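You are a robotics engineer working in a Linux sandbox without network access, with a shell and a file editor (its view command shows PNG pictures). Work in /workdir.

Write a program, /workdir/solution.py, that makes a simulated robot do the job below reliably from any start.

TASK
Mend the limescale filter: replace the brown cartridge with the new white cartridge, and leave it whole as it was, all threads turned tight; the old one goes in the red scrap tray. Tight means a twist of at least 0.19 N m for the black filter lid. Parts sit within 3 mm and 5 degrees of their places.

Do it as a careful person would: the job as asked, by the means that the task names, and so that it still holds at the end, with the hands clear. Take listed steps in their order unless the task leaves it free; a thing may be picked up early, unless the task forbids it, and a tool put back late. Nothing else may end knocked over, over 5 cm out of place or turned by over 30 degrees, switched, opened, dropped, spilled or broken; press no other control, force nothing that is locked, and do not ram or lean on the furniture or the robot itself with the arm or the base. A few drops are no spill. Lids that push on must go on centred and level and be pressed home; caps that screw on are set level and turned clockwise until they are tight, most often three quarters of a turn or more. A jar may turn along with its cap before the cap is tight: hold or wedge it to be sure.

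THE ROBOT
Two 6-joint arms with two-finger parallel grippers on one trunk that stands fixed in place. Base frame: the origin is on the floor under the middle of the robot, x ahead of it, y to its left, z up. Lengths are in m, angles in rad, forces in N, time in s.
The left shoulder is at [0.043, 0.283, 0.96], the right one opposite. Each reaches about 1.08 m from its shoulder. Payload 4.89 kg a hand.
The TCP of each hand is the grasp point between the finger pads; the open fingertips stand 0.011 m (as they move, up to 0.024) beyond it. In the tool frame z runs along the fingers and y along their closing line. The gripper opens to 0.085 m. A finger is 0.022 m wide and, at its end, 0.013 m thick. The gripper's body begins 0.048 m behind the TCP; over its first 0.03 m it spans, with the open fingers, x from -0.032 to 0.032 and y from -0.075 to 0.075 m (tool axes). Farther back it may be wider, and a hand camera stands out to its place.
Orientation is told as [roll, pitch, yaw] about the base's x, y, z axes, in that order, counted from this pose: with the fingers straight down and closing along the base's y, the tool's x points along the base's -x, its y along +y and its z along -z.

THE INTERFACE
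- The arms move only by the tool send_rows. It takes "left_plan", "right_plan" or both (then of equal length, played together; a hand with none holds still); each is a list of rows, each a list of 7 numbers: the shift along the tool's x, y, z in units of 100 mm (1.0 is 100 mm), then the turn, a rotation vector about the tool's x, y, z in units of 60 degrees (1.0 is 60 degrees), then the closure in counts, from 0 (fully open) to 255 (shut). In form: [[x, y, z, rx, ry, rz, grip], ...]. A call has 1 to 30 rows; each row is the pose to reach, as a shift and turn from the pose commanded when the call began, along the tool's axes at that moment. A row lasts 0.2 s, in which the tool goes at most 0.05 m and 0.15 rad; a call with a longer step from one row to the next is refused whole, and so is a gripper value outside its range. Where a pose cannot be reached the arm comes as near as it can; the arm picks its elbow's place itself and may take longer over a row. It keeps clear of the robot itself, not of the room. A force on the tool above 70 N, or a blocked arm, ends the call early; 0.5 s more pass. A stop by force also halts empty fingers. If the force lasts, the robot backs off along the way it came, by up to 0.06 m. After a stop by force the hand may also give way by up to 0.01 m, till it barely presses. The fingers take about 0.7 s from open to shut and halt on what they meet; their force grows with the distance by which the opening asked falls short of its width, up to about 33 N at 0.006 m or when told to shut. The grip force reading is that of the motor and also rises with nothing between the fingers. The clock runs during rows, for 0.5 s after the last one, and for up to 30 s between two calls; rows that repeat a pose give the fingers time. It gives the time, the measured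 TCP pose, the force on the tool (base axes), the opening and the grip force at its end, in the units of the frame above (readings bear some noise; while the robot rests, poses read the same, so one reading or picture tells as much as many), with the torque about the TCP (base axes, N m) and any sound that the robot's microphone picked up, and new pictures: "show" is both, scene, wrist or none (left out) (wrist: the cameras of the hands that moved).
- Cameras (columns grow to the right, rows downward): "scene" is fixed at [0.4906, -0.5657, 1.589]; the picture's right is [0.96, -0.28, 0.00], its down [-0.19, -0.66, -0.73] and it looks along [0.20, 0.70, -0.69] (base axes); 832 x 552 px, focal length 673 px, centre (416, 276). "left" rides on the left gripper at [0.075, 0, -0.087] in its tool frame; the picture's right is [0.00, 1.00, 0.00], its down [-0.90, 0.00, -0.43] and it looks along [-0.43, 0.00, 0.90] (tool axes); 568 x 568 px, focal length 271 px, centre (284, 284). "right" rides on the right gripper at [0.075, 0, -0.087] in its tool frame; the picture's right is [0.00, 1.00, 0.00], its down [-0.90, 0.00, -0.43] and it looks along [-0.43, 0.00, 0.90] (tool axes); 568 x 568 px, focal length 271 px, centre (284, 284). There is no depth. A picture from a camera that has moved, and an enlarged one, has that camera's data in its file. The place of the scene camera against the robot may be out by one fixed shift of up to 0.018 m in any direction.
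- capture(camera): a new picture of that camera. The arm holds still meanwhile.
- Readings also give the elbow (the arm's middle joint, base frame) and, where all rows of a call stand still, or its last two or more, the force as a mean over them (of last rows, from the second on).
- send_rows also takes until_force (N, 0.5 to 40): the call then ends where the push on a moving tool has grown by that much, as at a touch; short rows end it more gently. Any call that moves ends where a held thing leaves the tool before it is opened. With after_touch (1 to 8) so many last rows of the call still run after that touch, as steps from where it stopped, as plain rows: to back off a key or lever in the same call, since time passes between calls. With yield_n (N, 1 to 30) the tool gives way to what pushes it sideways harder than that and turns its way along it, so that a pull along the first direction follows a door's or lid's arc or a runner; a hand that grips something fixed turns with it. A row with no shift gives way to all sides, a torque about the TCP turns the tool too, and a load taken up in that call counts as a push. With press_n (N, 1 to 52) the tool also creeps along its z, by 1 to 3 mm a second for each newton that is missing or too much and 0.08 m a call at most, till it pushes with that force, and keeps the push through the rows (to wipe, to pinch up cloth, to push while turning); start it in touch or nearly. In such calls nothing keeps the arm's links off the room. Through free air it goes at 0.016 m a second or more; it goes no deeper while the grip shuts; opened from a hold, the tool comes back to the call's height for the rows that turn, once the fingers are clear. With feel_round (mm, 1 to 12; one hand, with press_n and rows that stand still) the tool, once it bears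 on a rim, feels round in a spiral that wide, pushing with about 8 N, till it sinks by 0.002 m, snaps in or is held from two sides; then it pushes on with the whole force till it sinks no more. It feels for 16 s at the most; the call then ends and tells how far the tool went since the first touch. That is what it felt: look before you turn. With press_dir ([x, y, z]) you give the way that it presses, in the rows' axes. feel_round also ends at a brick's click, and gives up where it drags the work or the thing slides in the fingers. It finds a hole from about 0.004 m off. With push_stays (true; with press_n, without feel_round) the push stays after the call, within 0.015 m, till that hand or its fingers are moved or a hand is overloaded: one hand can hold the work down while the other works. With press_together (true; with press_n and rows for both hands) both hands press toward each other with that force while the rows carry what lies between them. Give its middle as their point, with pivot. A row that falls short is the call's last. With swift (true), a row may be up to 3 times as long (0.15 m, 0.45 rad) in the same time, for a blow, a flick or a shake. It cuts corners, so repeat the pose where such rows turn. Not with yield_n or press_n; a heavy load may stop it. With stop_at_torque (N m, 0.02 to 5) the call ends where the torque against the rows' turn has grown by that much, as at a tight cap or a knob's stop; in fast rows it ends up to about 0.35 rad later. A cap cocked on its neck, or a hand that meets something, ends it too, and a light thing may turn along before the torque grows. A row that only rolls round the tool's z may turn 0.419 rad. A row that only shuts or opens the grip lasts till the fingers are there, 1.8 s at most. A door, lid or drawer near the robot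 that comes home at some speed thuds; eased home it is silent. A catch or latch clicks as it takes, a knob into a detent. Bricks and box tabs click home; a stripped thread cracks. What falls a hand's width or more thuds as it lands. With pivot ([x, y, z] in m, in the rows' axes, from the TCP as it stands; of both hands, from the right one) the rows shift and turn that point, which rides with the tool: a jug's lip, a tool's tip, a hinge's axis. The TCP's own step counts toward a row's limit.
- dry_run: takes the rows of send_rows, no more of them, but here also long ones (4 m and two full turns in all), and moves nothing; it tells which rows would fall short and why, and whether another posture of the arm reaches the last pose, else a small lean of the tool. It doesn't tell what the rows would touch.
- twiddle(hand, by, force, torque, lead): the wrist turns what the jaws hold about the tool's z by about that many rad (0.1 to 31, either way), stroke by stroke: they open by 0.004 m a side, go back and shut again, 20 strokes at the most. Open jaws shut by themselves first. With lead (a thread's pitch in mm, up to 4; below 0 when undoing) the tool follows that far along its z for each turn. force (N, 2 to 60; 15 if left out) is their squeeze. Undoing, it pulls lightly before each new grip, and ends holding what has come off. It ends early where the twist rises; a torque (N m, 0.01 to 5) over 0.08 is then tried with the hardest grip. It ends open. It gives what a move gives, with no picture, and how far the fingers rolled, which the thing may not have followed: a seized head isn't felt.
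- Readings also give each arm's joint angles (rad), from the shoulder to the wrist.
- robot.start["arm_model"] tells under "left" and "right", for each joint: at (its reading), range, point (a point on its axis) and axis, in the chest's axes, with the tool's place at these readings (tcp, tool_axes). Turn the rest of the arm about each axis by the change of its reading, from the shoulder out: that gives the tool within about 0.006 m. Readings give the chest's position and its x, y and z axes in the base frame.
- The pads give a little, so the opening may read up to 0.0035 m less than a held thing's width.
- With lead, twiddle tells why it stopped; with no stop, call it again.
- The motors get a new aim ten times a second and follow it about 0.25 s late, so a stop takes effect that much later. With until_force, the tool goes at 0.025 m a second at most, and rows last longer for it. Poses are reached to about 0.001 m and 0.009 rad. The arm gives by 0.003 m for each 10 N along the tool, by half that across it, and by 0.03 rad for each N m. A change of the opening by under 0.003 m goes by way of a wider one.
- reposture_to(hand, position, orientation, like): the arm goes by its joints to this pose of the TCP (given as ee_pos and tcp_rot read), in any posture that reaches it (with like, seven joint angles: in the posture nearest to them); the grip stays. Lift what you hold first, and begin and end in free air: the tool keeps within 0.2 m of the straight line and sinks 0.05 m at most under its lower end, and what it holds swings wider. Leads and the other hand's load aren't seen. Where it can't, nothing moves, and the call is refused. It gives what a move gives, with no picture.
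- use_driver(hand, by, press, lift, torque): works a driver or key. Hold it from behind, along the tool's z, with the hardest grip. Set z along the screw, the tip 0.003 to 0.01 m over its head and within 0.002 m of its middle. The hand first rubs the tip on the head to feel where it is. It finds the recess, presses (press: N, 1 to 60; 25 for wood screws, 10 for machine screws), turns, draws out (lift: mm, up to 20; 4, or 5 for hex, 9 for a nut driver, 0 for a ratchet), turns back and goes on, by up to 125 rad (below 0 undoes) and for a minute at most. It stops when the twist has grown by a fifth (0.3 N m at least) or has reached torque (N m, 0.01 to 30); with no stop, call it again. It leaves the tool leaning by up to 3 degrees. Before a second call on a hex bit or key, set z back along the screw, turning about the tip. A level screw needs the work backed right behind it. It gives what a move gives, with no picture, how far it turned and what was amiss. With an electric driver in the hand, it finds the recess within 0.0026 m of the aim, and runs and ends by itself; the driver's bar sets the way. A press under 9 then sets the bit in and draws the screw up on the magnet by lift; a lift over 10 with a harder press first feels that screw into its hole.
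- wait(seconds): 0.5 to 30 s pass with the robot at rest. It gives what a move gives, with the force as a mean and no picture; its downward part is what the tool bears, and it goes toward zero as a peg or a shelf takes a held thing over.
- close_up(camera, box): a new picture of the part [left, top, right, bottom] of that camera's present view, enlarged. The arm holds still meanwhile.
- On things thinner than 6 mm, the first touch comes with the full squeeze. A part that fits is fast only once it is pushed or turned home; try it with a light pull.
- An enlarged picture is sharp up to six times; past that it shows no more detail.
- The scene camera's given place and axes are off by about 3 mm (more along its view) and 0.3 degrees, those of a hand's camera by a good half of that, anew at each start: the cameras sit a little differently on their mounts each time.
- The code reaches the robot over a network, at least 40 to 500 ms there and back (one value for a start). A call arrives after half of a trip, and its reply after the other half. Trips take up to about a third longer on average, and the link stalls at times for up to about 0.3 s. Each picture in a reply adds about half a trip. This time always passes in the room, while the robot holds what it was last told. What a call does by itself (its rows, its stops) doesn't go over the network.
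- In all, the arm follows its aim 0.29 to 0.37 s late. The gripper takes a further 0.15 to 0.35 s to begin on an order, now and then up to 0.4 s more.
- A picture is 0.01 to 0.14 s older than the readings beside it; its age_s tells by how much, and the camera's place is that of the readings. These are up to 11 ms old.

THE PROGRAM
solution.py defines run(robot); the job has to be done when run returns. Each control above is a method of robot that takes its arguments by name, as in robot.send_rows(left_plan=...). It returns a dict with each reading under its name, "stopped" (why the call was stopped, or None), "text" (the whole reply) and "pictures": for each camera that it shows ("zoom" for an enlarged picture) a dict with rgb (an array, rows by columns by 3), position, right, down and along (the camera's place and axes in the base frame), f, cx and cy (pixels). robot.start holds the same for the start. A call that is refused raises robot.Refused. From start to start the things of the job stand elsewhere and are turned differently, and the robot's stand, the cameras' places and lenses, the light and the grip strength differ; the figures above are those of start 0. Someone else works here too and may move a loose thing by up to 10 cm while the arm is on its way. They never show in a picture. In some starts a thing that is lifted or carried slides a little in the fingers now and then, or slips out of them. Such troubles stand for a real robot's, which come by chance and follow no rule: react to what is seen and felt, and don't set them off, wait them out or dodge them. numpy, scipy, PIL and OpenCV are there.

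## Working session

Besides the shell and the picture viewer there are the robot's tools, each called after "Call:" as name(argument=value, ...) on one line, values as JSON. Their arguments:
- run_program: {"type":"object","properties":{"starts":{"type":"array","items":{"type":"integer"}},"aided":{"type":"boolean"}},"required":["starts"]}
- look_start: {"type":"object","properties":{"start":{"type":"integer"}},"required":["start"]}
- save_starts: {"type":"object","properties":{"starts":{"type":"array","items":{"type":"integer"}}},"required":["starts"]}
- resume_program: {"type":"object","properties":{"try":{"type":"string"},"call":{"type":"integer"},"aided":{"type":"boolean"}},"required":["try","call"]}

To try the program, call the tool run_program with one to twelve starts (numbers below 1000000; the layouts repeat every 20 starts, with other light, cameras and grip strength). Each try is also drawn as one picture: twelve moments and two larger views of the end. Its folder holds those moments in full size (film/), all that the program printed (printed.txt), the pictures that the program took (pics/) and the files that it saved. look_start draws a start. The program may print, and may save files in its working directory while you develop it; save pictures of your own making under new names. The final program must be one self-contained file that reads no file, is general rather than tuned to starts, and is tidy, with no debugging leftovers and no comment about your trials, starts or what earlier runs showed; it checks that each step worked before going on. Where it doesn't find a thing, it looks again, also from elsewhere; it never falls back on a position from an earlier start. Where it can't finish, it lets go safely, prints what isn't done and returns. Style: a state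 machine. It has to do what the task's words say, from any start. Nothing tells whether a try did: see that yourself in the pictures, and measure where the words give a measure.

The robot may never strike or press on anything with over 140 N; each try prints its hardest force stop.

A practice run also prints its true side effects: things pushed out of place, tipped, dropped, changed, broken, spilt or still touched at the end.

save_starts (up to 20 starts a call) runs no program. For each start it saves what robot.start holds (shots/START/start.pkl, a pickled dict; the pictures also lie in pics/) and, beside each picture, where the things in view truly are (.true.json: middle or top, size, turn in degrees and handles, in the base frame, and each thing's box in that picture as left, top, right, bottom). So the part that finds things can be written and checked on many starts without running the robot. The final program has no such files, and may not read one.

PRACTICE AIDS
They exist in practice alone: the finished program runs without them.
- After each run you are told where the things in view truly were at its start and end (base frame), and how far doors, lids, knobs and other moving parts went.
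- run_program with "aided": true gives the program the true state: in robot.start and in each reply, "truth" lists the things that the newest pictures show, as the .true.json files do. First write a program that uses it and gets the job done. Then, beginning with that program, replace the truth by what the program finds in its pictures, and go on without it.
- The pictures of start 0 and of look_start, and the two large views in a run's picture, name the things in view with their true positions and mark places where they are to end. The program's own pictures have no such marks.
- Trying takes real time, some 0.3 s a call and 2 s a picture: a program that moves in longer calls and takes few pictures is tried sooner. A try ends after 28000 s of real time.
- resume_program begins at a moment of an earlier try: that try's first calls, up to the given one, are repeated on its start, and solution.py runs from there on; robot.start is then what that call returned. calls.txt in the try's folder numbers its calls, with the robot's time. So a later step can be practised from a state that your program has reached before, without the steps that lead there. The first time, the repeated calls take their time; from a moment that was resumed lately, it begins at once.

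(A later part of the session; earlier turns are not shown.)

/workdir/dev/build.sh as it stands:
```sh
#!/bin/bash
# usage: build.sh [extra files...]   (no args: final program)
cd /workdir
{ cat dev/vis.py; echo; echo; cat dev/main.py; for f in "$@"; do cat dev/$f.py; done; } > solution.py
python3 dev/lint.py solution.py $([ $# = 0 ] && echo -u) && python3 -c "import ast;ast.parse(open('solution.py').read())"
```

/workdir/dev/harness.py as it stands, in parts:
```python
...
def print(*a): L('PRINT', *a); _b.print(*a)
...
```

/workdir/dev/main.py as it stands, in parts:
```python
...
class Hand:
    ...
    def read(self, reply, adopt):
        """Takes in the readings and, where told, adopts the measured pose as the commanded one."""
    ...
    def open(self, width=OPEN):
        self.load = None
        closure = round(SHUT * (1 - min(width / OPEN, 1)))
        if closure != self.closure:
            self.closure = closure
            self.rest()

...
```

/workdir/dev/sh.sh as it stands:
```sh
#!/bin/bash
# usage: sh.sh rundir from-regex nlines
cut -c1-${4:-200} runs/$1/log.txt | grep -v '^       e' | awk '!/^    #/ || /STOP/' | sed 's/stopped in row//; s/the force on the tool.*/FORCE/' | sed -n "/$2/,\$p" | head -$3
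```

Call:
run_program(starts=[56,57,68,64,77,78,79,80,81,82,83,84], aided=true)

```text
start 56: the program ran to its end; ended at 557 s after 197 calls; force stops 0; side effects: filter lid on the floor; picture: runs/017_start56/film.png
truly, at the start (base frame, m): limescale filter housing middle [0.784, 0.005, 0.887], turned -103.0 degrees; white cartridge middle [0.688, -0.27, 0.891], turned -11.0 degrees; black filter lid middle [0.784, 0.005, 0.942], turned -103.0 degrees; filter scrap top [0.747, 0.261, 0.844], turned -87.0 degrees; small grey tray middle [0.713, -0.212, 0.846], turned -84.0 degrees; red scrap tray middle [0.747, 0.261, 0.857], turned -87.0 degrees
truly, at the end (base frame, m): limescale filter housing middle [0.784, 0.005, 0.887], turned -103.0 degrees; white cartridge middle [0.784, 0.005, 0.912], turned 68.0 degrees; brown cartridge middle [0.748, 0.259, 0.891], turned -82.0 degrees; filter scrap top [0.747, 0.261, 0.844], turned -87.0 degrees; red scrap tray middle [0.747, 0.261, 0.857], turned -87.0 degrees; small grey tray middle [0.713, -0.212, 0.846], turned -84.0 degrees
UNSCREW: the part slipped out of the fingers
TAKE_OUT: the part slipped out of the fingers
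INSERT_NEW: the part slipped out of the fingers
INSERT_NEW: the hand met something on its way down
FIT_LID: giving up, as the black lid is nowhere to be seen
Not done: the lid is not screwed tight again.
t 556

start 57: the program ran to its end; ended at 570 s after 202 calls; force stops 0; side effects: filter old was dropped, not set down; picture: runs/017_start57/film.png
truly, at the start (base frame, m): limescale filter housing middle [0.747, 0.024, 0.887], turned -35.0 degrees; white cartridge middle [0.835, -0.254, 0.891], turned -21.0 degrees; black filter lid middle [0.747, 0.024, 0.942], turned -35.0 degrees; filter scrap top [0.81, 0.275, 0.844], turned -80.0 degrees; small grey tray middle [0.778, -0.256, 0.846], turned -87.0 degrees; red scrap tray middle [0.81, 0.275, 0.857], turned -80.0 degrees
truly, at the end (base frame, m): limescale filter housing middle [0.747, 0.024, 0.887], turned -35.0 degrees; black filter lid middle [0.747, 0.024, 0.942], turned -154.0 degrees; brown cartridge middle [0.777, 0.256, 0.865], turned 10.0 degrees; filter scrap top [0.81, 0.275, 0.844], turned -80.0 degrees; small grey tray middle [0.779, -0.256, 0.846], turned -87.0 degrees
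TAKE_OUT: the part slipped out of the fingers
TAKE_OUT: the part slipped out of the fingers
INSERT_NEW: the part slipped out of the fingers
FIT_LID: the black lid has moved
Done: cartridge replaced, lid tight, old cartridge in the tray.
t 570

start 68: the program ran to its end; ended at 666 s after 256 calls; force stops 0; side effects: none; picture: runs/017_start68/film.png
truly, at the start (base frame, m): limescale filter housing middle [0.833, -0.037, 0.887], turned -65.0 degrees; white cartridge middle [0.687, -0.148, 0.887], turned 74.0 degrees; black filter lid middle [0.833, -0.037, 0.942], turned -65.0 degrees; filter scrap top [0.784, 0.237, 0.844], turned -95.0 degrees; red scrap tray middle [0.784, 0.237, 0.857], turned -95.0 degrees; small grey tray middle [0.827, -0.316, 0.846], turned -80.0 degrees
truly, at the end (base frame, m): limescale filter housing middle [0.833, -0.037, 0.887], turned -65.0 degrees; white cartridge middle [0.832, -0.038, 0.912], turned -100.0 degrees; black filter lid middle [0.833, -0.037, 0.942], turned -159.0 degrees; brown cartridge middle [0.784, 0.242, 0.891], turned -86.0 degrees; filter scrap top [0.788, 0.243, 0.844], turned -97.0 degrees
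TAKE_OUT: the part slipped out of the fingers
INSERT_NEW: the part slipped out of the fingers
INSERT_NEW: the white cartridge didn't come to rest where it should
RECOVER: the white cartridge didn't come to rest where it should
RECOVER: the white cartridge didn't come to rest where it should
Done: cartridge replaced, lid tight, old cartridge in the tray.
t 666

start 64: the program ran to its end; ended at 786 s after 288 calls; force stops 0; side effects: filter old on the floor; picture: runs/017_start64/film.png
truly, at the start (base frame, m): limescale filter housing middle [0.873, -0.103, 0.887], turned -70.0 degrees; white cartridge middle [0.8, -0.461, 0.891], turned -133.0 degrees; black filter lid middle [0.873, -0.103, 0.942], turned -70.0 degrees; filter scrap top [0.827, 0.121, 0.844], turned -99.0 degrees; small grey tray middle [0.786, -0.426, 0.846], turned -92.0 degrees; red scrap tray middle [0.827, 0.121, 0.857], turned -99.0 degrees
truly, at the end (base frame, m): limescale filter housing middle [0.873, -0.103, 0.887], turned -70.0 degrees; black filter lid middle [0.873, -0.103, 0.942], turned -148.0 degrees; brown cartridge middle [0.32, 0.111, 0.021], turned 112.0 degrees; filter scrap top [0.827, 0.121, 0.844], turned -99.0 degrees; small grey tray middle [0.786, -0.426, 0.846], turned -92.0 degrees
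UNSCREW: the part slipped out of the fingers
TAKE_OUT: the part slipped out of the fingers
SCRAP_OLD: giving up, as the brown cartridge is nowhere to be seen
INSERT_NEW: the part slipped out of the fingers
FIT_LID: the part slipped out of the fingers
SCRAP_OLD: giving up, as the brown cartridge is nowhere to be seen
Not done: the brown cartridge is not in the red tray.
t 786

start 77: the program ran to its end; ended at 520 s after 188 calls; force stops 0; side effects: filter lid on the floor; picture: runs/017_start77/film.png
truly, at the start (base frame, m): limescale filter housing middle [0.747, 0.024, 0.887], turned -35.0 degrees; white cartridge middle [0.835, -0.254, 0.891], turned -21.0 degrees; black filter lid middle [0.747, 0.024, 0.942], turned -35.0 degrees; filter scrap top [0.81, 0.275, 0.844], turned -80.0 degrees; red scrap tray middle [0.81, 0.275, 0.857], turned -80.0 degrees; small grey tray middle [0.778, -0.256, 0.846], turned -87.0 degrees
truly, at the end (base frame, m): limescale filter housing middle [0.747, 0.024, 0.887], turned -35.0 degrees; white cartridge middle [0.747, 0.025, 0.912], turned -2.0 degrees; black filter lid middle [0.126, -0.263, 0.031], turned 156.0 degrees; brown cartridge middle [0.808, 0.275, 0.864], turned -91.0 degrees; filter scrap top [0.81, 0.275, 0.844], turned -80.0 degrees; small grey tray middle [0.778, -0.257, 0.846], turned -87.0 degrees
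UNSCREW: the part slipped out of the fingers
TAKE_OUT: the part slipped out of the fingers
TAKE_OUT: the part slipped out of the fingers
INSERT_NEW: the part slipped out of the fingers
FIT_LID: giving up, as the black lid is nowhere to be seen
Not done: the lid is not screwed tight again.
t 520

start 78: the program ran to its end; ended at 539 s after 218 calls; force stops 0; side effects: none; picture: runs/017_start78/film.png
truly, at the start (base frame, m): limescale filter housing middle [0.823, 0.053, 0.887], turned -42.0 degrees; white cartridge middle [0.821, -0.196, 0.891], turned -42.0 degrees; black filter lid middle [0.823, 0.053, 0.942], turned -42.0 degrees; filter scrap top [0.811, 0.301, 0.844], turned -69.0 degrees; small grey tray middle [0.782, -0.221, 0.846], turned -98.0 degrees
truly, at the end (base frame, m): limescale filter housing middle [0.823, 0.053, 0.887], turned -42.0 degrees; black filter lid middle [0.823, 0.053, 0.942], turned -130.0 degrees; brown cartridge middle [0.813, 0.302, 0.864], turned -89.0 degrees; filter scrap top [0.811, 0.301, 0.844], turned -69.0 degrees
truly, parts that move: spray bottle trigger turns from 0 (shut) to 20 (open) degrees: -0 at the start, -0 to -0 on the way, -0 at the end
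TAKE_OUT: the part slipped out of the fingers
INSERT_NEW: the part slipped out of the fingers
FIT_LID: the part slipped out of the fingers
Done: cartridge replaced, lid tight, old cartridge in the tray.
t 539

start 79: the program ran to its end; ended at 505 s after 168 calls; force stops 0; side effects: none; picture: runs/017_start79/film.png
truly, at the start (base frame, m): limescale filter housing middle [0.841, -0.059, 0.887], turned -53.0 degrees; white cartridge middle [0.809, -0.328, 0.891], turned -41.0 degrees; black filter lid middle [0.841, -0.059, 0.942], turned -53.0 degrees; filter scrap top [0.79, 0.189, 0.844], turned -113.0 degrees; small grey tray middle [0.835, -0.3, 0.846], turned -95.0 degrees; red scrap tray middle [0.79, 0.189, 0.857], turned -113.0 degrees
truly, at the end (base frame, m): limescale filter housing middle [0.84, -0.059, 0.887], turned -53.0 degrees; black filter lid middle [0.84, -0.059, 0.942], turned -143.0 degrees; brown cartridge middle [0.795, 0.149, 0.891], turned -37.0 degrees; filter scrap top [0.79, 0.189, 0.844], turned -113.0 degrees
TAKE_OUT: the part slipped out of the fingers
INSERT_NEW: the part slipped out of the fingers
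Done: cartridge replaced, lid tight, old cartridge in the tray.
t 505

start 80: the program ran to its end; ended at 506 s after 178 calls; force stops 0; side effects: none; picture: runs/017_start80/film.png
truly, at the start (base frame, m): limescale filter housing middle [0.782, 0.0, 0.887], turned -74.0 degrees; white cartridge middle [0.634, -0.209, 0.887], turned -177.0 degrees; black filter lid middle [0.782, 0.0, 0.942], turned -74.0 degrees; filter scrap top [0.781, 0.301, 0.844], turned -100.0 degrees; small grey tray middle [0.762, -0.22, 0.846], turned -71.0 degrees
truly, at the end (base frame, m): limescale filter housing middle [0.782, 0.0, 0.887], turned -74.0 degrees; black filter lid middle [0.782, 0.0, 0.942], turned -168.0 degrees; brown cartridge middle [0.788, 0.278, 0.865], turned -10.0 degrees; filter scrap top [0.781, 0.301, 0.844], turned -100.0 degrees; red scrap tray middle [0.781, 0.301, 0.857], turned -100.0 degrees
TAKE_OUT: the part slipped out of the fingers
INSERT_NEW: the part slipped out of the fingers
Done: cartridge replaced, lid tight, old cartridge in the tray.
t 506

start 81: the program ran to its end; ended at 547 s after 215 calls; force stops 0; side effects: none; picture: runs/017_start81/film.png
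truly, at the start (base frame, m): limescale filter housing middle [0.8, 0.045, 0.887], turned -77.0 degrees; white cartridge middle [0.793, -0.193, 0.891], turned 9.0 degrees; black filter lid middle [0.8, 0.045, 0.942], turned -77.0 degrees; filter scrap top [0.8, 0.329, 0.844], turned -113.0 degrees; red scrap tray middle [0.8, 0.329, 0.857], turned -113.0 degrees; small grey tray middle [0.765, -0.221, 0.846], turned -97.0 degrees
truly, at the end (base frame, m): limescale filter housing middle [0.8, 0.045, 0.887], turned -77.0 degrees; black filter lid middle [0.8, 0.045, 0.942], turned -121.0 degrees; brown cartridge middle [0.801, 0.326, 0.864], turned 93.0 degrees; filter scrap top [0.8, 0.329, 0.844], turned -112.0 degrees; red scrap tray middle [0.8, 0.329, 0.857], turned -112.0 degrees
UNSCREW: the part slipped out of the fingers
TAKE_OUT: the part slipped out of the fingers
SCRAP_OLD: the hand met something on its way down
SCRAP_OLD: the hand met something on its way down
INSERT_NEW: the part slipped out of the fingers
Done: cartridge replaced, lid tight, old cartridge in the tray.
t 547

start 82: the program ran to its end; ended at 490 s after 179 calls; force stops 0; side effects: none; picture: runs/017_start82/film.png
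truly, at the start (base frame, m): limescale filter housing middle [0.813, -0.061, 0.887], turned -110.0 degrees; white cartridge middle [0.733, -0.365, 0.891], turned -32.0 degrees; black filter lid middle [0.813, -0.061, 0.942], turned -110.0 degrees; filter scrap top [0.793, 0.176, 0.844], turned -85.0 degrees; small grey tray middle [0.787, -0.358, 0.846], turned -101.0 degrees; red scrap tray middle [0.793, 0.176, 0.857], turned -85.0 degrees
truly, at the end (base frame, m): limescale filter housing middle [0.813, -0.061, 0.887], turned -110.0 degrees; black filter lid middle [0.813, -0.061, 0.942], turned 158.0 degrees; brown cartridge middle [0.79, 0.16, 0.865], turned -175.0 degrees; filter scrap top [0.793, 0.176, 0.844], turned -85.0 degrees; small grey tray middle [0.787, -0.358, 0.846], turned -101.0 degrees
TAKE_OUT: the part slipped out of the fingers
INSERT_NEW: the part slipped out of the fingers
Done: cartridge replaced, lid tight, old cartridge in the tray.
t 490

start 83: the program ran to its end; ended at 822 s after 284 calls; force stops 0; side effects: none; picture: runs/017_start83/film.png
truly, at the start (base frame, m): limescale filter housing middle [0.779, -0.057, 0.887], turned -69.0 degrees; white cartridge middle [0.799, -0.31, 0.891], turned -114.0 degrees; black filter lid middle [0.779, -0.057, 0.942], turned -69.0 degrees; filter scrap top [0.767, 0.205, 0.844], turned -111.0 degrees; small grey tray middle [0.767, -0.317, 0.846], turned -125.0 degrees; red scrap tray middle [0.767, 0.205, 0.857], turned -111.0 degrees
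truly, at the end (base frame, m): limescale filter housing middle [0.779, -0.057, 0.887], turned -69.0 degrees; white cartridge middle [0.779, -0.058, 0.912], turned 173.0 degrees; black filter lid middle [0.779, -0.057, 0.942], turned 133.0 degrees; brown cartridge middle [0.768, 0.172, 0.891], turned -55.0 degrees; filter scrap top [0.767, 0.205, 0.844], turned -111.0 degrees; small grey tray middle [0.767, -0.317, 0.846], turned -125.0 degrees
TAKE_OUT: the part slipped out of the fingers
INSERT_NEW: the part slipped out of the fingers
INSERT_NEW: the part slipped out of the fingers
FIT_LID: the part slipped out of the fingers
Done: cartridge replaced, lid tight, old cartridge in the tray.
t 822

start 84: the program ran to its end; ended at 612 s after 229 calls; force stops 0; side effects: filter old on the floor; filter old was dropped, not set down; picture: runs/017_start84/film.png
truly, at the start (base frame, m): limescale filter housing middle [0.873, -0.103, 0.887], turned -70.0 degrees; white cartridge middle [0.8, -0.461, 0.891], turned -133.0 degrees; black filter lid middle [0.873, -0.103, 0.942], turned -70.0 degrees; filter scrap top [0.827, 0.121, 0.844], turned -99.0 degrees; small grey tray middle [0.786, -0.426, 0.846], turned -92.0 degrees; red scrap tray middle [0.827, 0.121, 0.857], turned -99.0 degrees
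truly, at the end (base frame, m): limescale filter housing middle [0.873, -0.103, 0.887], turned -70.0 degrees; black filter lid middle [0.873, -0.103, 0.942], turned -165.0 degrees; brown cartridge middle [0.499, -0.018, 0.021], turned -88.0 degrees; filter scrap top [0.827, 0.121, 0.844], turned -99.0 degrees; small grey tray middle [0.786, -0.426, 0.846], turned -92.0 degrees
TAKE_OUT: the part slipped out of the fingers
SCRAP_OLD: giving up, as the brown cartridge is nowhere to be seen
INSERT_NEW: the part slipped out of the fingers
SCRAP_OLD: giving up, as the brown cartridge is nowhere to be seen
Not done: the brown cartridge is not in the red tray.
t 612
```

```bash
cd /workdir; for s in 57 79 80 82 83; do echo "--- $s"; dev/sh.sh 017_start$s "== TAKE_OUT" 200 190 | sed '/== INSERT_NEW/,$d' | grep -E "==|PRINT|INJECT|T \[\('brown|plan|examine"; done
```

```text
--- 57
== TAKE_OUT t167
  plan[brown cartridge, Goal([0.8042 0.2729 0.8442] 0.00 None)] -> [left, Pose([0.7475 0.0242 0.9624] -0.35 0.00)]  (0.1s)
       T [('brown', [0.747, 0.024, 0.913], -35.0, 0)]
       T [('brown', [0.747, 0.025, 0.912], -28.0, 0)]
PRINT TAKE_OUT: the part slipped out of the fingers
== RECOVER t183
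== INSPECT t188
== TAKE_OUT t191
  plan[brown cartridge, Goal([0.8042 0.2729 0.8442] 0.00 None)] -> [left, Pose([0.747  0.0246 0.9625] -0.35 0.00)]  (0.1s)
       T [('brown', [0.747, 0.025, 0.913], -28.0, 0)]
       T [('brown', [0.747, 0.024, 0.943], -28.0, 0)]
       T [('brown', [0.747, 0.025, 1.008], -28.0, 0)]
  INJECT drop brown cartridge row 9 of 16 near [0.7956 0.2354 0.9857]
       T [('brown', [0.777, 0.256, 0.865], 10.0, 90)]
PRINT TAKE_OUT: the part slipped out of the fingers
== RECOVER t216
== INSPECT t222
== SCRAP_OLD t226
  examine[brown cartridge] -> [cart foot [0.7846 0.2095 0.8649] tilt 1.58 hd 1.74 sup 0.88 ERR [-0.5  0.3 -0.4], view]  (0.8s)
== INSPECT t238
--- 79
== TAKE_OUT t172
  plan[brown cartridge, Goal([0.7841 0.1912 0.8441] 0.00 None)] -> [right, Pose([ 0.836  -0.0607  0.9651] 0.28 0.30)]  (0.3s)
       T [('brown', [0.84, -0.059, 0.913], -53.0, 0)]
       T [('brown', [0.84, -0.059, 0.942], -53.0, 0)]
       T [('brown', [0.84, -0.059, 1.006], -53.0, 0)]
  INJECT drop brown cartridge row 11 of 16 near [0.782  0.1812 0.9636]
       T [('brown', [0.792, 0.156, 0.891], -37.0, 0)]
       T [('brown', [0.787, 0.164, 0.894], -37.0, 11)]
PRINT TAKE_OUT: the part slipped out of the fingers
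== RECOVER t198
       T [('brown', [0.795, 0.149, 0.891], -37.0, 0)]
== INSPECT t204
== SCRAP_OLD t209
  examine[brown cartridge] -> [cart foot [0.7954 0.1487 0.8438] tilt 0.00 hd 0.00 sup 0.96 ERR [ 0.4 -0.3  0.3], view]  (0.6s)
== INSPECT t225
--- 80
== TAKE_OUT t182
  plan[brown cartridge, Goal([0.7753 0.3027 0.844 ] 0.00 None)] -> [left, Pose([0.7817 0.0004 0.9632] -0.37 0.00)]  (0.2s)
       T [('brown', [0.782, 0.0, 0.913], -74.0, 0)]
       T [('brown', [0.781, 0.0, 0.943], -74.0, 0)]
       T [('brown', [0.78, -0.001, 1.007], -74.0, 0)]
  INJECT drop brown cartridge row 10 of 18 near [0.7758 0.2463 0.9973]
       T [('brown', [0.788, 0.278, 0.865], -10.0, 90)]
PRINT TAKE_OUT: the part slipped out of the fingers
== RECOVER t209
== INSPECT t215
== SCRAP_OLD t220
  examine[brown cartridge] -> [cart foot [0.7791 0.2307 0.8662] tilt 1.61 hd 1.39 sup 0.81 ERR [-0.3 -0.6 -0.6], view]  (0.7s)
== INSPECT t232
--- 82
== TAKE_OUT t168
  plan[brown cartridge, Goal([0.7872 0.1726 0.844 ] 0.00 None)] -> [left, Pose([ 0.8105 -0.0601  0.9616] -0.42 0.20)]  (0.4s)
       T [('brown', [0.812, -0.061, 0.913], -110.0, 0)]
       T [('brown', [0.812, -0.061, 0.942], -110.0, 0)]
       T [('brown', [0.813, -0.061, 1.008], -110.0, 0)]
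  INJECT drop brown cartridge row 8 of 15 near [0.7882 0.1367 0.9853]
       T [('brown', [0.79, 0.16, 0.865], -175.0, 90)]
PRINT TAKE_OUT: the part slipped out of the fingers
== RECOVER t198
== INSPECT t204
== SCRAP_OLD t208
  examine[brown cartridge] -> [cart foot [0.7937 0.1122 0.8649] tilt 1.58 hd 1.65 sup 0.88 ERR [-0.2 -0.5 -0.5], view]  (1.1s)
== INSPECT t219
--- 83
== TAKE_OUT t165
  plan[brown cartridge, Goal([0.7668 0.2046 0.8441] 0.00 None)] -> [left, Pose([ 0.7775 -0.0571  0.9642] -0.43 0.10)]  (0.2s)
       T [('brown', [0.779, -0.057, 0.913], -69.0, 0)]
       T [('brown', [0.778, -0.058, 0.941], -69.0, 0)]
       T [('brown', [0.777, -0.058, 1.006], -69.0, 0)]
  INJECT drop brown cartridge row 10 of 16 near [0.7646 0.1818 0.9672]
       T [('brown', [0.767, 0.166, 0.891], -55.0, 0)]
       T [('brown', [0.769, 0.178, 0.895], -54.0, 14)]
PRINT TAKE_OUT: the part slipped out of the fingers
== RECOVER t196
       T [('brown', [0.768, 0.172, 0.891], -55.0, 0)]
== INSPECT t202
== SCRAP_OLD t206
  examine[brown cartridge] -> [cart foot [0.7689 0.1716 0.844 ] tilt 0.00 hd 0.00 sup 0.96 ERR [ 0.9 -0.4  0.5], view]  (0.7s)
== INSPECT t217
```

```bash
cd /workdir; python3 - <<'E'
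import glob,re
for f in sorted(glob.glob('runs/01[0-7]*/log.txt')):
    L=open(f).read().split('\n')
    for i,l in enumerate(L):
        if 'slipped out' in l and l.startswith('PRINT'):
            prev=[x for x in L[max(0,i-9):i]]
            if any('INJECT' in x for x in prev): continue
            calls=[x for x in prev if x.startswith('    #')]
            T=[x for x in L[max(0,i-3):i+6] if x.startswith('       T')]
            print(f[5:16],l[6:16],re.sub(r'F \[.*Mz','',calls[-1])[4:150], T[-1][9:70] if T else '')
E
```

```text
010_start45 TAKE_OUT:  #61 l t178 n11 g255 [0.7903, 0.2798, 1.0535] [0.002, -0.11, -0.009]  0.01 w 0.0003 q [1.147, 0.0]  STOP stopped in row 11 (left hand): the held th [('brown', [0.374, 0.216, 0.021], 106.0, 90)]
010_start47 UNSCREW: t #37 l t104 n5 g255 [0.7453, 0.0187, 1.0262] [0.0, -0.005, 2.088]  0.04 w 0.0 q [0.815, 2.449]  STOP stopped in row 5 (left hand): the held thing l [('black', [0.745, 0.019, 0.95], -90.0, 0)]
012_start45 TAKE_OUT:  #62 l t187 n21 g255 [0.7917, 0.2257, 0.9965] [-0.003, -0.206, -0.068]  0.03 w 0.0003 q [1.306, 0.012]  STOP stopped in row 17 (left hand): the hel [('brown', [0.801, 0.128, 0.887], -74.0, 0)]
013_start50 INSERT_NEW #134 r t346 n24 g255 [0.7282, -0.3874, 0.9635] [-0.002, 0.003, -0.178]  -0.01 w 0.0 q [1.464, 0.024]  STOP stopped in row 8 (right hand): the held [('white', [0.712, -0.478, 0.887], -152.0, 0)]
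014_start58 INSERT_NEW #79 r t204 n15 g255 [0.8225, -0.0456, 1.0274] [-0.002, -0.201, 0.292]  -0.01 w 0.0002 q [0.826, 0.009]  STOP stopped in row 10 (right hand): the h [('white', [0.822, -0.116, 0.887], -32.0, 0)]
014_start63 TAKE_OUT:  #58 l t171 n12 g255 [0.7765, -0.0569, 0.9936] [0.002, -0.1, -0.431]  -0.01 w 0.0 q [0.658, 0.0]  STOP stopped in row 12 (left hand): the held thin [('brown', [0.779, -0.056, 0.912], -69.0, 0)]
014_start63 TAKE_OUT:  #69 l t193 n12 g255 [0.7773, -0.0559, 0.9931] [0.0, -0.1, -0.431]  -0.01 w 0.0 q [0.658, -0.002]  STOP stopped in row 12 (left hand): the held thi [('brown', [0.779, -0.056, 0.912], -70.0, 0)]
015_start66 FIT_LID: t #101 r t273 n12 g255 [0.6946, 0.1258, 0.9179] [0.002, -0.007, 0.55]  -0.02 w 0.0 q [0.806, 0.0]  STOP stopped in row 12 (right hand): the held thi [('black', [0.693, 0.128, 0.865], 130.0, 0)]
016_start49 SCRAP_OLD: #86 l t243 n15 g255 [0.7538, 0.2614, 0.9278] [-0.002, -0.009, -0.161]  0.02 w 0.0 q [1.374, -0.127]  STOP stopped in row 13 (left hand): the held  [('brown', [0.785, 0.293, 0.864], -114.0, 90)]
016_start49 FIT_LID: t #152 r t406 n12 g255 [0.7021, -0.1492, 0.9207] [0.001, -0.003, 0.203]  0.02 w 0.0 q [1.431, 0.003]  STOP stopped in row 12 (right hand): the force [('black', [0.698, -0.167, 0.865], -148.0, 0)]
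016_start54 INSERT_NEW #112 r t326 n5 g255 [0.7711, -0.2879, 0.9379] [-0.002, 0.796, -1.689]  -0.02 w 0.0 q [1.485, 1.379]  STOP stopped in row 5 (right hand): the held  [('white', [0.774, -0.263, 0.869], -162.0, 80)]
016_start54 FIT_LID: t #165 r t476 n12 g255 [0.7581, 0.0196, 0.9111] [0.0, -0.598, -0.105]  0.01 w 0.0041 q [1.377, 0.511]  STOP stopped in row 12 (right hand): the held [('black', [0.766, 0.049, 0.865], -108.0, 180)]
016_start55 FIT_LID: t #160 r t444 n21 g255 [0.6936, -0.4224, 0.9204] [-0.004, -0.065, 0.639]  0.03 w 0.0001 q [1.686, -0.873]   [('black', [0.715, -0.429, 0.871], -59.0, 99)]
017_start57 TAKE_OUT:  #62 l t183 n12 g255 [0.7467, 0.0244, 0.9921] [-0.004, -0.004, -0.351]  -0.04 w 0.0001 q [0.913, 0.002]  STOP stopped in row 12 (left hand): the he [('brown', [0.747, 0.025, 0.912], -28.0, 0)]
017_start64 FIT_LID: t #181 r t488 n12 g255 [0.8107, -0.2673, 0.9213] [0.0, -0.009, 0.033]  0.05 w 0.0003 q [1.164, -0.009]  STOP stopped in row 12 (right hand): the for [('black', [0.798, -0.251, 0.871], -62.0, 99)]
017_start77 TAKE_OUT:  #63 l t176 n7 g255 [0.7475, 0.0234, 1.057] [-0.002, 0.002, -0.354]  0.01 w 0.0001 q [0.737, -0.002]  STOP stopped in row 7 (left hand): the held t [('brown', [0.748, 0.025, 0.912], -27.0, 0)]
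017_start78 FIT_LID: t #163 l t403 n12 g255 [0.7422, -0.063, 0.9177] [-0.004, 0.0, -0.457]  0.04 w 0.0 q [0.805, -0.003]  STOP stopped in row 12 (left hand): the held th [('black', [0.738, -0.077, 0.865], -147.0, 0)]
017_start83 INSERT_NEW #131 r t381 n23 g255 [0.7551, -0.5492, 0.9531] [-0.003, -0.726, -0.5]  -0.01 w 0.0001 q [1.894, 0.122]  STOP stopped in row 21 (right hand): the h [('white', [0.721, -0.506, 0.887], 136.0, 0)]
```

```bash
cd /workdir; cp dev/main.py dev/main_v7.bak; dev/build.sh; wc -l solution.py; awk 'length>120' solution.py; grep -nE "truth|open\(|pickle|json|harness|inject|start [0-9]|TODO|debug" solution.py; md5sum solution.py; tail -8 solution.py
```

```text
unused local tip in __init__
unused local side in __init__
unused local circle in outline
unused local rough in find_filter
unused local circle in blackness
unused local foot in find_occupant
unused globals []
unused attrs ['__init__', 'calibrate', 'fit_lid', 'gauge', 'insert_new', 'inspect', 'pose_at', 'run', 'scrap_old', 'survey', 'take_out', 'tighten', 'unscrew', 'withdraw']
lint done
1312 solution.py
594:    def open(self, width=OPEN):
603:        self.open(0.0)
818:        hand.open(0.0)
823:        hand.open()
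1186:            hand.open(max(hand.opening + PLAY, 0.06))
1188:        hand.open()
1209:        hand.open(width + 0.018)
1225:        hand.open(width + PLAY)
4ee0793cbd907e0a8f545143e7939733  solution.py
        raise Setback("the cartridge doesn't find the bore")


def run(robot):
    job, state = Job(robot), State.SURVEY
    while state is not State.END:
        state = job.step(state)
    print(job.report())
```

Call:
run_program(starts=[100,101,102,103,104,105,106,107,108,109,110,111])

```text
start 100: the program ran to its end; ended at 407 s after 142 calls; force stops 0; side effects: none; picture: runs/018_start100/film.png
truly, at the start (base frame, m): limescale filter housing middle [0.782, 0.0, 0.887], turned -74.0 degrees; white cartridge middle [0.634, -0.209, 0.887], turned -177.0 degrees; black filter lid middle [0.782, 0.0, 0.942], turned -74.0 degrees; filter scrap top [0.781, 0.301, 0.844], turned -100.0 degrees; red scrap tray middle [0.781, 0.301, 0.857], turned -100.0 degrees; small grey tray middle [0.762, -0.22, 0.846], turned -71.0 degrees
truly, at the end (base frame, m): limescale filter housing middle [0.782, 0.0, 0.887], turned -74.0 degrees; black filter lid middle [0.782, 0.0, 0.942], turned -167.0 degrees; brown cartridge middle [0.778, 0.3, 0.891], turned -52.0 degrees; filter scrap top [0.781, 0.301, 0.844], turned -100.0 degrees; red scrap tray middle [0.781, 0.301, 0.857], turned -100.0 degrees
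Done: cartridge replaced, lid tight, old cartridge in the tray.

start 101: the program ran to its end; ended at 397 s after 162 calls; force stops 0; side effects: none; picture: runs/018_start101/film.png
truly, at the start (base frame, m): limescale filter housing middle [0.8, 0.045, 0.887], turned -77.0 degrees; white cartridge middle [0.793, -0.193, 0.891], turned 9.0 degrees; black filter lid middle [0.8, 0.045, 0.942], turned -77.0 degrees; filter scrap top [0.8, 0.329, 0.844], turned -113.0 degrees; red scrap tray middle [0.8, 0.329, 0.857], turned -113.0 degrees; small grey tray middle [0.765, -0.221, 0.846], turned -97.0 degrees
truly, at the end (base frame, m): limescale filter housing middle [0.8, 0.045, 0.887], turned -77.0 degrees; black filter lid middle [0.8, 0.045, 0.942], turned -137.0 degrees; brown cartridge middle [0.799, 0.327, 0.891], turned -57.0 degrees; filter scrap top [0.8, 0.329, 0.844], turned -113.0 degrees; red scrap tray middle [0.8, 0.329, 0.857], turned -113.0 degrees
Done: cartridge replaced, lid tight, old cartridge in the tray.

start 102: the program ran to its end; ended at 397 s after 139 calls; force stops 0; side effects: none; picture: runs/018_start102/film.png
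truly, at the start (base frame, m): limescale filter housing middle [0.813, -0.061, 0.887], turned -110.0 degrees; white cartridge middle [0.733, -0.365, 0.891], turned -32.0 degrees; black filter lid middle [0.813, -0.061, 0.942], turned -110.0 degrees; filter scrap top [0.793, 0.176, 0.844], turned -85.0 degrees; red scrap tray middle [0.793, 0.176, 0.857], turned -85.0 degrees; small grey tray middle [0.787, -0.358, 0.846], turned -101.0 degrees
truly, at the end (base frame, m): limescale filter housing middle [0.813, -0.061, 0.887], turned -110.0 degrees; white cartridge middle [0.814, -0.061, 0.912], turned -9.0 degrees; black filter lid middle [0.813, -0.061, 0.942], turned 158.0 degrees; brown cartridge middle [0.787, 0.179, 0.891], turned -94.0 degrees; filter scrap top [0.793, 0.176, 0.844], turned -85.0 degrees; small grey tray middle [0.787, -0.358, 0.846], turned -101.0 degrees
Done: cartridge replaced, lid tight, old cartridge in the tray.

start 103: the program ran to its end; ended at 381 s after 156 calls; force stops 0; side effects: none; picture: runs/018_start103/film.png
truly, at the start (base frame, m): limescale filter housing middle [0.779, -0.057, 0.887], turned -69.0 degrees; white cartridge middle [0.799, -0.31, 0.891], turned -114.0 degrees; black filter lid middle [0.779, -0.057, 0.942], turned -69.0 degrees; filter scrap top [0.767, 0.205, 0.844], turned -111.0 degrees; small grey tray middle [0.767, -0.317, 0.846], turned -125.0 degrees; red scrap tray middle [0.767, 0.205, 0.857], turned -111.0 degrees
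truly, at the end (base frame, m): limescale filter housing middle [0.779, -0.057, 0.887], turned -69.0 degrees; white cartridge middle [0.778, -0.058, 0.912], turned -96.0 degrees; black filter lid middle [0.779, -0.057, 0.942], turned -180.0 degrees; brown cartridge middle [0.766, 0.21, 0.891], turned -51.0 degrees; filter scrap top [0.767, 0.205, 0.844], turned -111.0 degrees; small grey tray middle [0.767, -0.317, 0.846], turned -125.0 degrees
Done: cartridge replaced, lid tight, old cartridge in the tray.

start 104: the program ran to its end; ended at 470 s after 176 calls; force stops 0; side effects: none; picture: runs/018_start104/film.png
truly, at the start (base frame, m): limescale filter housing middle [0.873, -0.103, 0.887], turned -70.0 degrees; white cartridge middle [0.8, -0.461, 0.891], turned -133.0 degrees; black filter lid middle [0.873, -0.103, 0.942], turned -70.0 degrees; filter scrap top [0.827, 0.121, 0.844], turned -99.0 degrees; small grey tray middle [0.786, -0.426, 0.846], turned -92.0 degrees; red scrap tray middle [0.827, 0.121, 0.857], turned -99.0 degrees
truly, at the end (base frame, m): limescale filter housing middle [0.873, -0.103, 0.887], turned -70.0 degrees; white cartridge middle [0.874, -0.103, 0.912], turned 162.0 degrees; black filter lid middle [0.873, -0.103, 0.942], turned -152.0 degrees; brown cartridge middle [0.823, 0.11, 0.891], turned -56.0 degrees; filter scrap top [0.827, 0.121, 0.844], turned -99.0 degrees; small grey tray middle [0.786, -0.426, 0.846], turned -92.0 degrees
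INSERT_NEW: the part slipped out of the fingers
Done: cartridge replaced, lid tight, old cartridge in the tray.

start 105: the program ran to its end; ended at 397 s after 152 calls; force stops 0; side effects: none; picture: runs/018_start105/film.png
truly, at the start (base frame, m): limescale filter housing middle [0.807, -0.045, 0.887], turned -88.0 degrees; white cartridge middle [0.733, -0.292, 0.891], turned 128.0 degrees; black filter lid middle [0.807, -0.045, 0.942], turned -88.0 degrees; filter scrap top [0.792, 0.283, 0.844], turned -110.0 degrees; small grey tray middle [0.768, -0.264, 0.846], turned -87.0 degrees; red scrap tray middle [0.792, 0.283, 0.857], turned -110.0 degrees
truly, at the end (base frame, m): limescale filter housing middle [0.807, -0.046, 0.887], turned -88.0 degrees; white cartridge middle [0.808, -0.046, 0.912], turned 150.0 degrees; black filter lid middle [0.807, -0.046, 0.942], turned 180.0 degrees; brown cartridge middle [0.788, 0.285, 0.891], turned -64.0 degrees; filter scrap top [0.792, 0.283, 0.844], turned -110.0 degrees; small grey tray middle [0.768, -0.264, 0.846], turned -87.0 degrees; red scrap tray middle [0.792, 0.283, 0.857], turned -110.0 degrees
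INSERT_NEW: the part slipped out of the fingers
Done: cartridge replaced, lid tight, old cartridge in the tray.

start 106: the program ran to its end; ended at 395 s after 143 calls; force stops 0; side effects: none; picture: runs/018_start106/film.png
truly, at the start (base frame, m): limescale filter housing middle [0.751, -0.005, 0.887], turned -141.0 degrees; white cartridge middle [0.746, -0.239, 0.891], turned -52.0 degrees; black filter lid middle [0.751, -0.005, 0.942], turned -141.0 degrees; filter scrap top [0.744, 0.278, 0.844], turned -97.0 degrees; small grey tray middle [0.752, -0.279, 0.846], turned -76.0 degrees; red scrap tray middle [0.744, 0.278, 0.857], turned -97.0 degrees
truly, at the end (base frame, m): limescale filter housing middle [0.751, -0.005, 0.887], turned -141.0 degrees; white cartridge middle [0.752, -0.006, 0.912], turned -35.0 degrees; black filter lid middle [0.751, -0.005, 0.942], turned 128.0 degrees; brown cartridge middle [0.739, 0.278, 0.891], turned -118.0 degrees; red scrap tray middle [0.744, 0.278, 0.857], turned -97.0 degrees; small grey tray middle [0.752, -0.279, 0.846], turned -76.0 degrees
Done: cartridge replaced, lid tight, old cartridge in the tray.

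start 107: the program ran to its end; ended at 409 s after 150 calls; force stops 0; side effects: none; picture: runs/018_start107/film.png
truly, at the start (base frame, m): limescale filter housing middle [0.745, 0.019, 0.887], turned -129.0 degrees; white cartridge middle [0.812, -0.224, 0.891], turned 149.0 degrees; black filter lid middle [0.745, 0.019, 0.942], turned -129.0 degrees; filter scrap top [0.719, 0.242, 0.844], turned -94.0 degrees; red scrap tray middle [0.719, 0.242, 0.857], turned -94.0 degrees
truly, at the end (base frame, m): limescale filter housing middle [0.745, 0.019, 0.887], turned -129.0 degrees; black filter lid middle [0.745, 0.019, 0.942], turned 138.0 degrees; brown cartridge middle [0.717, 0.239, 0.891], turned -111.0 degrees; filter scrap top [0.719, 0.242, 0.844], turned -94.0 degrees; red scrap tray middle [0.719, 0.242, 0.857], turned -94.0 degrees; small grey tray middle [0.764, -0.247, 0.846], turned -65.0 degrees
Done: cartridge replaced, lid tight, old cartridge in the tray.

start 108: the program ran to its end; ended at 382 s after 140 calls; force stops 0; side effects: none; picture: runs/018_start108/film.png
truly, at the start (base frame, m): limescale filter housing middle [0.833, -0.037, 0.887], turned -65.0 degrees; white cartridge middle [0.687, -0.148, 0.887], turned 74.0 degrees; black filter lid middle [0.833, -0.037, 0.942], turned -65.0 degrees; filter scrap top [0.784, 0.237, 0.844], turned -95.0 degrees; red scrap tray middle [0.784, 0.237, 0.857], turned -95.0 degrees
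truly, at the end (base frame, m): limescale filter housing middle [0.833, -0.037, 0.887], turned -65.0 degrees; white cartridge middle [0.834, -0.037, 0.912], turned 80.0 degrees; black filter lid middle [0.833, -0.037, 0.942], turned -155.0 degrees; brown cartridge middle [0.779, 0.237, 0.891], turned -47.0 degrees; filter scrap top [0.784, 0.237, 0.844], turned -95.0 degrees
Done: cartridge replaced, lid tight, old cartridge in the tray.

start 109: the program ran to its end; ended at 420 s after 145 calls; force stops 0; side effects: none; picture: runs/018_start109/film.png
truly, at the start (base frame, m): limescale filter housing middle [0.799, -0.012, 0.887], turned -76.0 degrees; white cartridge middle [0.717, -0.317, 0.891], turned -168.0 degrees; black filter lid middle [0.799, -0.012, 0.942], turned -76.0 degrees; filter scrap top [0.752, 0.275, 0.844], turned -63.0 degrees; small grey tray middle [0.742, -0.285, 0.846], turned -76.0 degrees; red scrap tray middle [0.752, 0.275, 0.857], turned -63.0 degrees
truly, at the end (base frame, m): limescale filter housing middle [0.799, -0.012, 0.887], turned -76.0 degrees; white cartridge middle [0.799, -0.013, 0.912], turned -145.0 degrees; black filter lid middle [0.799, -0.012, 0.942], turned -165.0 degrees; brown cartridge middle [0.754, 0.273, 0.891], turned -55.0 degrees; filter scrap top [0.752, 0.275, 0.844], turned -63.0 degrees; small grey tray middle [0.742, -0.285, 0.846], turned -76.0 degrees; red scrap tray middle [0.752, 0.275, 0.857], turned -63.0 degrees
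Done: cartridge replaced, lid tight, old cartridge in the tray.

start 110: the program ran to its end; ended at 415 s after 163 calls; force stops 0; side effects: none; picture: runs/018_start110/film.png
truly, at the start (base frame, m): limescale filter housing middle [0.79, -0.07, 0.887], turned -74.0 degrees; white cartridge middle [0.745, -0.42, 0.891], turned 125.0 degrees; black filter lid middle [0.79, -0.07, 0.942], turned -74.0 degrees; filter scrap top [0.736, 0.188, 0.844], turned -107.0 degrees; red scrap tray middle [0.736, 0.188, 0.857], turned -107.0 degrees
truly, at the end (base frame, m): limescale filter housing middle [0.79, -0.07, 0.887], turned -74.0 degrees; white cartridge middle [0.791, -0.07, 0.912], turned 152.0 degrees; black filter lid middle [0.79, -0.07, 0.942], turned -162.0 degrees; brown cartridge middle [0.734, 0.191, 0.891], turned -56.0 degrees; filter scrap top [0.736, 0.188, 0.844], turned -107.0 degrees; small grey tray middle [0.768, -0.37, 0.846], turned -97.0 degrees; red scrap tray middle [0.736, 0.188, 0.857], turned -107.0 degrees
FIT_LID: the black lid has moved
Done: cartridge replaced, lid tight, old cartridge in the tray.

start 111: the program ran to its end; ended at 387 s after 144 calls; force stops 0; side effects: none; picture: runs/018_start111/film.png
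truly, at the start (base frame, m): limescale filter housing middle [0.752, -0.087, 0.887], turned -52.0 degrees; white cartridge middle [0.764, -0.26, 0.891], turned 57.0 degrees; black filter lid middle [0.752, -0.087, 0.942], turned -52.0 degrees; filter scrap top [0.756, 0.236, 0.844], turned -86.0 degrees; small grey tray middle [0.804, -0.313, 0.846], turned -90.0 degrees; red scrap tray middle [0.756, 0.236, 0.857], turned -86.0 degrees
truly, at the end (base frame, m): limescale filter housing middle [0.752, -0.087, 0.887], turned -52.0 degrees; white cartridge middle [0.753, -0.087, 0.912], turned 71.0 degrees; black filter lid middle [0.752, -0.087, 0.942], turned -142.0 degrees; brown cartridge middle [0.752, 0.238, 0.891], turned -30.0 degrees; red scrap tray middle [0.756, 0.236, 0.857], turned -86.0 degrees; small grey tray middle [0.804, -0.313, 0.846], turned -90.0 degrees
Done: cartridge replaced, lid tight, old cartridge in the tray.
```

View /workdir/runs/018_start100/film.png

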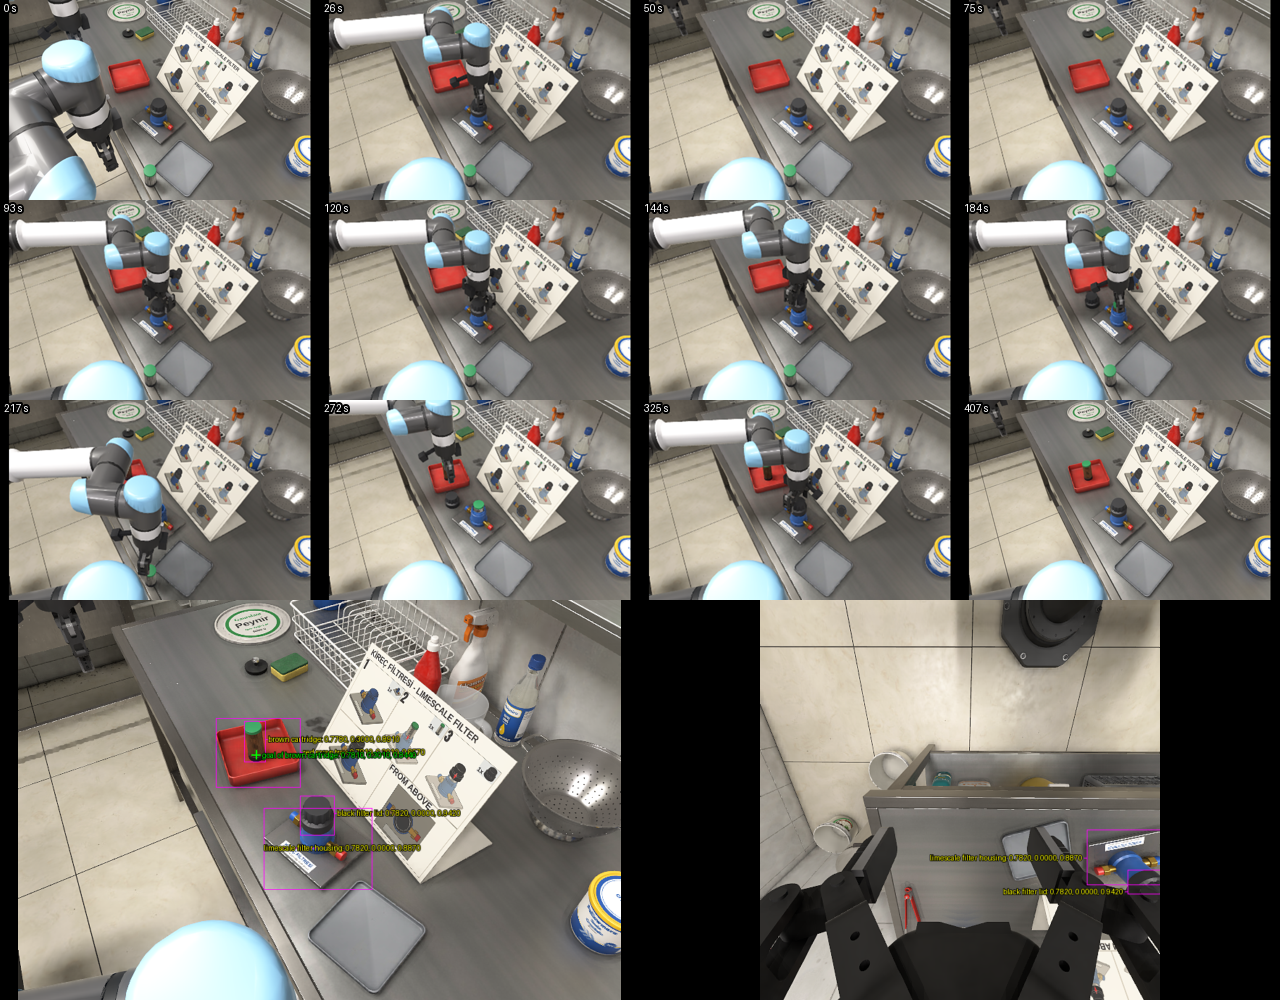

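```bash
cd /workdir; ls runs/018_start100 runs/018_start100/pics | tr '\n' ' '; echo; tail -30 runs/018_start100/calls.txt | cut -c1-220; cat runs/018_start100/printed.txt
```

```text
runs/018_start100: calls.txt film film.png pics printed.txt solution.py  runs/018_start100/pics: 000_left.json 000_left.png 000_right.json 000_right.png 000_scene.json 000_scene.png 002_right.json 002_right.png 005_left.json 005_left.png 009_left.json 009_left.png 019_left.json 019_left.png 021_left.json 021_left.png 024_left.json 024_left.png 028_right.json 028_right.png 032_right.json 032_right.png 035_right.json 035_right.png 039_left.json 039_left.png 044_left.json 044_left.png 079_left.json 079_left.png 085_left.json 085_left.png 098_left.json 098_left.png 100_left.json 100_left.png 102_left.json 102_left.png 108_left.json 108_left.png 113_left.json 113_left.png 125_left.json 125_left.png 127_left.json 127_left.png 133_left.json 133_left.png 139_left.json 139_left.png 148_left.json 148_left.png 153_left.json 153_left.png 179_left.json 179_left.png 
113 313.4 s send_rows
114 314.6 s send_rows
115 321.1 s send_rows
116 325.2 s send_rows
117 326.9 s send_rows
118 328.1 s send_rows
119 330.9 s send_rows
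120 337.6 s send_rows
121 339.6 s send_rows
122 343.7 s send_rows
123 346.0 s send_rows
124 352.6 s send_rows
125 354.4 s send_rows
126 358.4 s send_rows
127 360.8 s send_rows
128 367.5 s send_rows
129 369.5 s send_rows
130 373.6 s send_rows
131 376.2 s send_rows
132 382.2 s send_rows
133 383.8 s send_rows
134 385.5 s send_rows
135 387.1 s send_rows
136 388.8 s send_rows
137 390.4 s send_rows
138 392.7 s send_rows
139 394.3 s send_rows
140 399.6 s send_rows
141 400.9 s send_rows
142 406.6 s send_rows
Done: cartridge replaced, lid tight, old cartridge in the tray.
```

```bash
cd /workdir; cat > dev/strip.py <<'E'
import sys,glob
from PIL import Image,ImageDraw
rows=[]
for d in sys.argv[2:]:
    fs=[f for f in sorted(glob.glob('runs/%s/pics/*.png'%d)) if 'scene' not in f][-7:]
    row=Image.new('RGB',(7*200+300,200))
    for i,f in enumerate(fs):
        row.paste(Image.open(f).convert('RGB').crop((144,100,424,380)).resize((200,200)),(i*200,0))
    row.paste(Image.open('runs/%s/film.png'%d).convert('RGB').crop((960,400,1280,600)).resize((300,200)),(1400,0))
    ImageDraw.Draw(row).text((4,4),d,fill='yellow'); rows.append(row)
o=Image.new('RGB',(1700,200*len(rows)))
for i,r in enumerate(rows): o.paste(r,(0,200*i))
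o.save(sys.argv[1])
E
python3 dev/strip.py /tmp/chk1.png 018_start101 018_start107 018_start104 018_start105 018_start110
```

```text
(no output)
```

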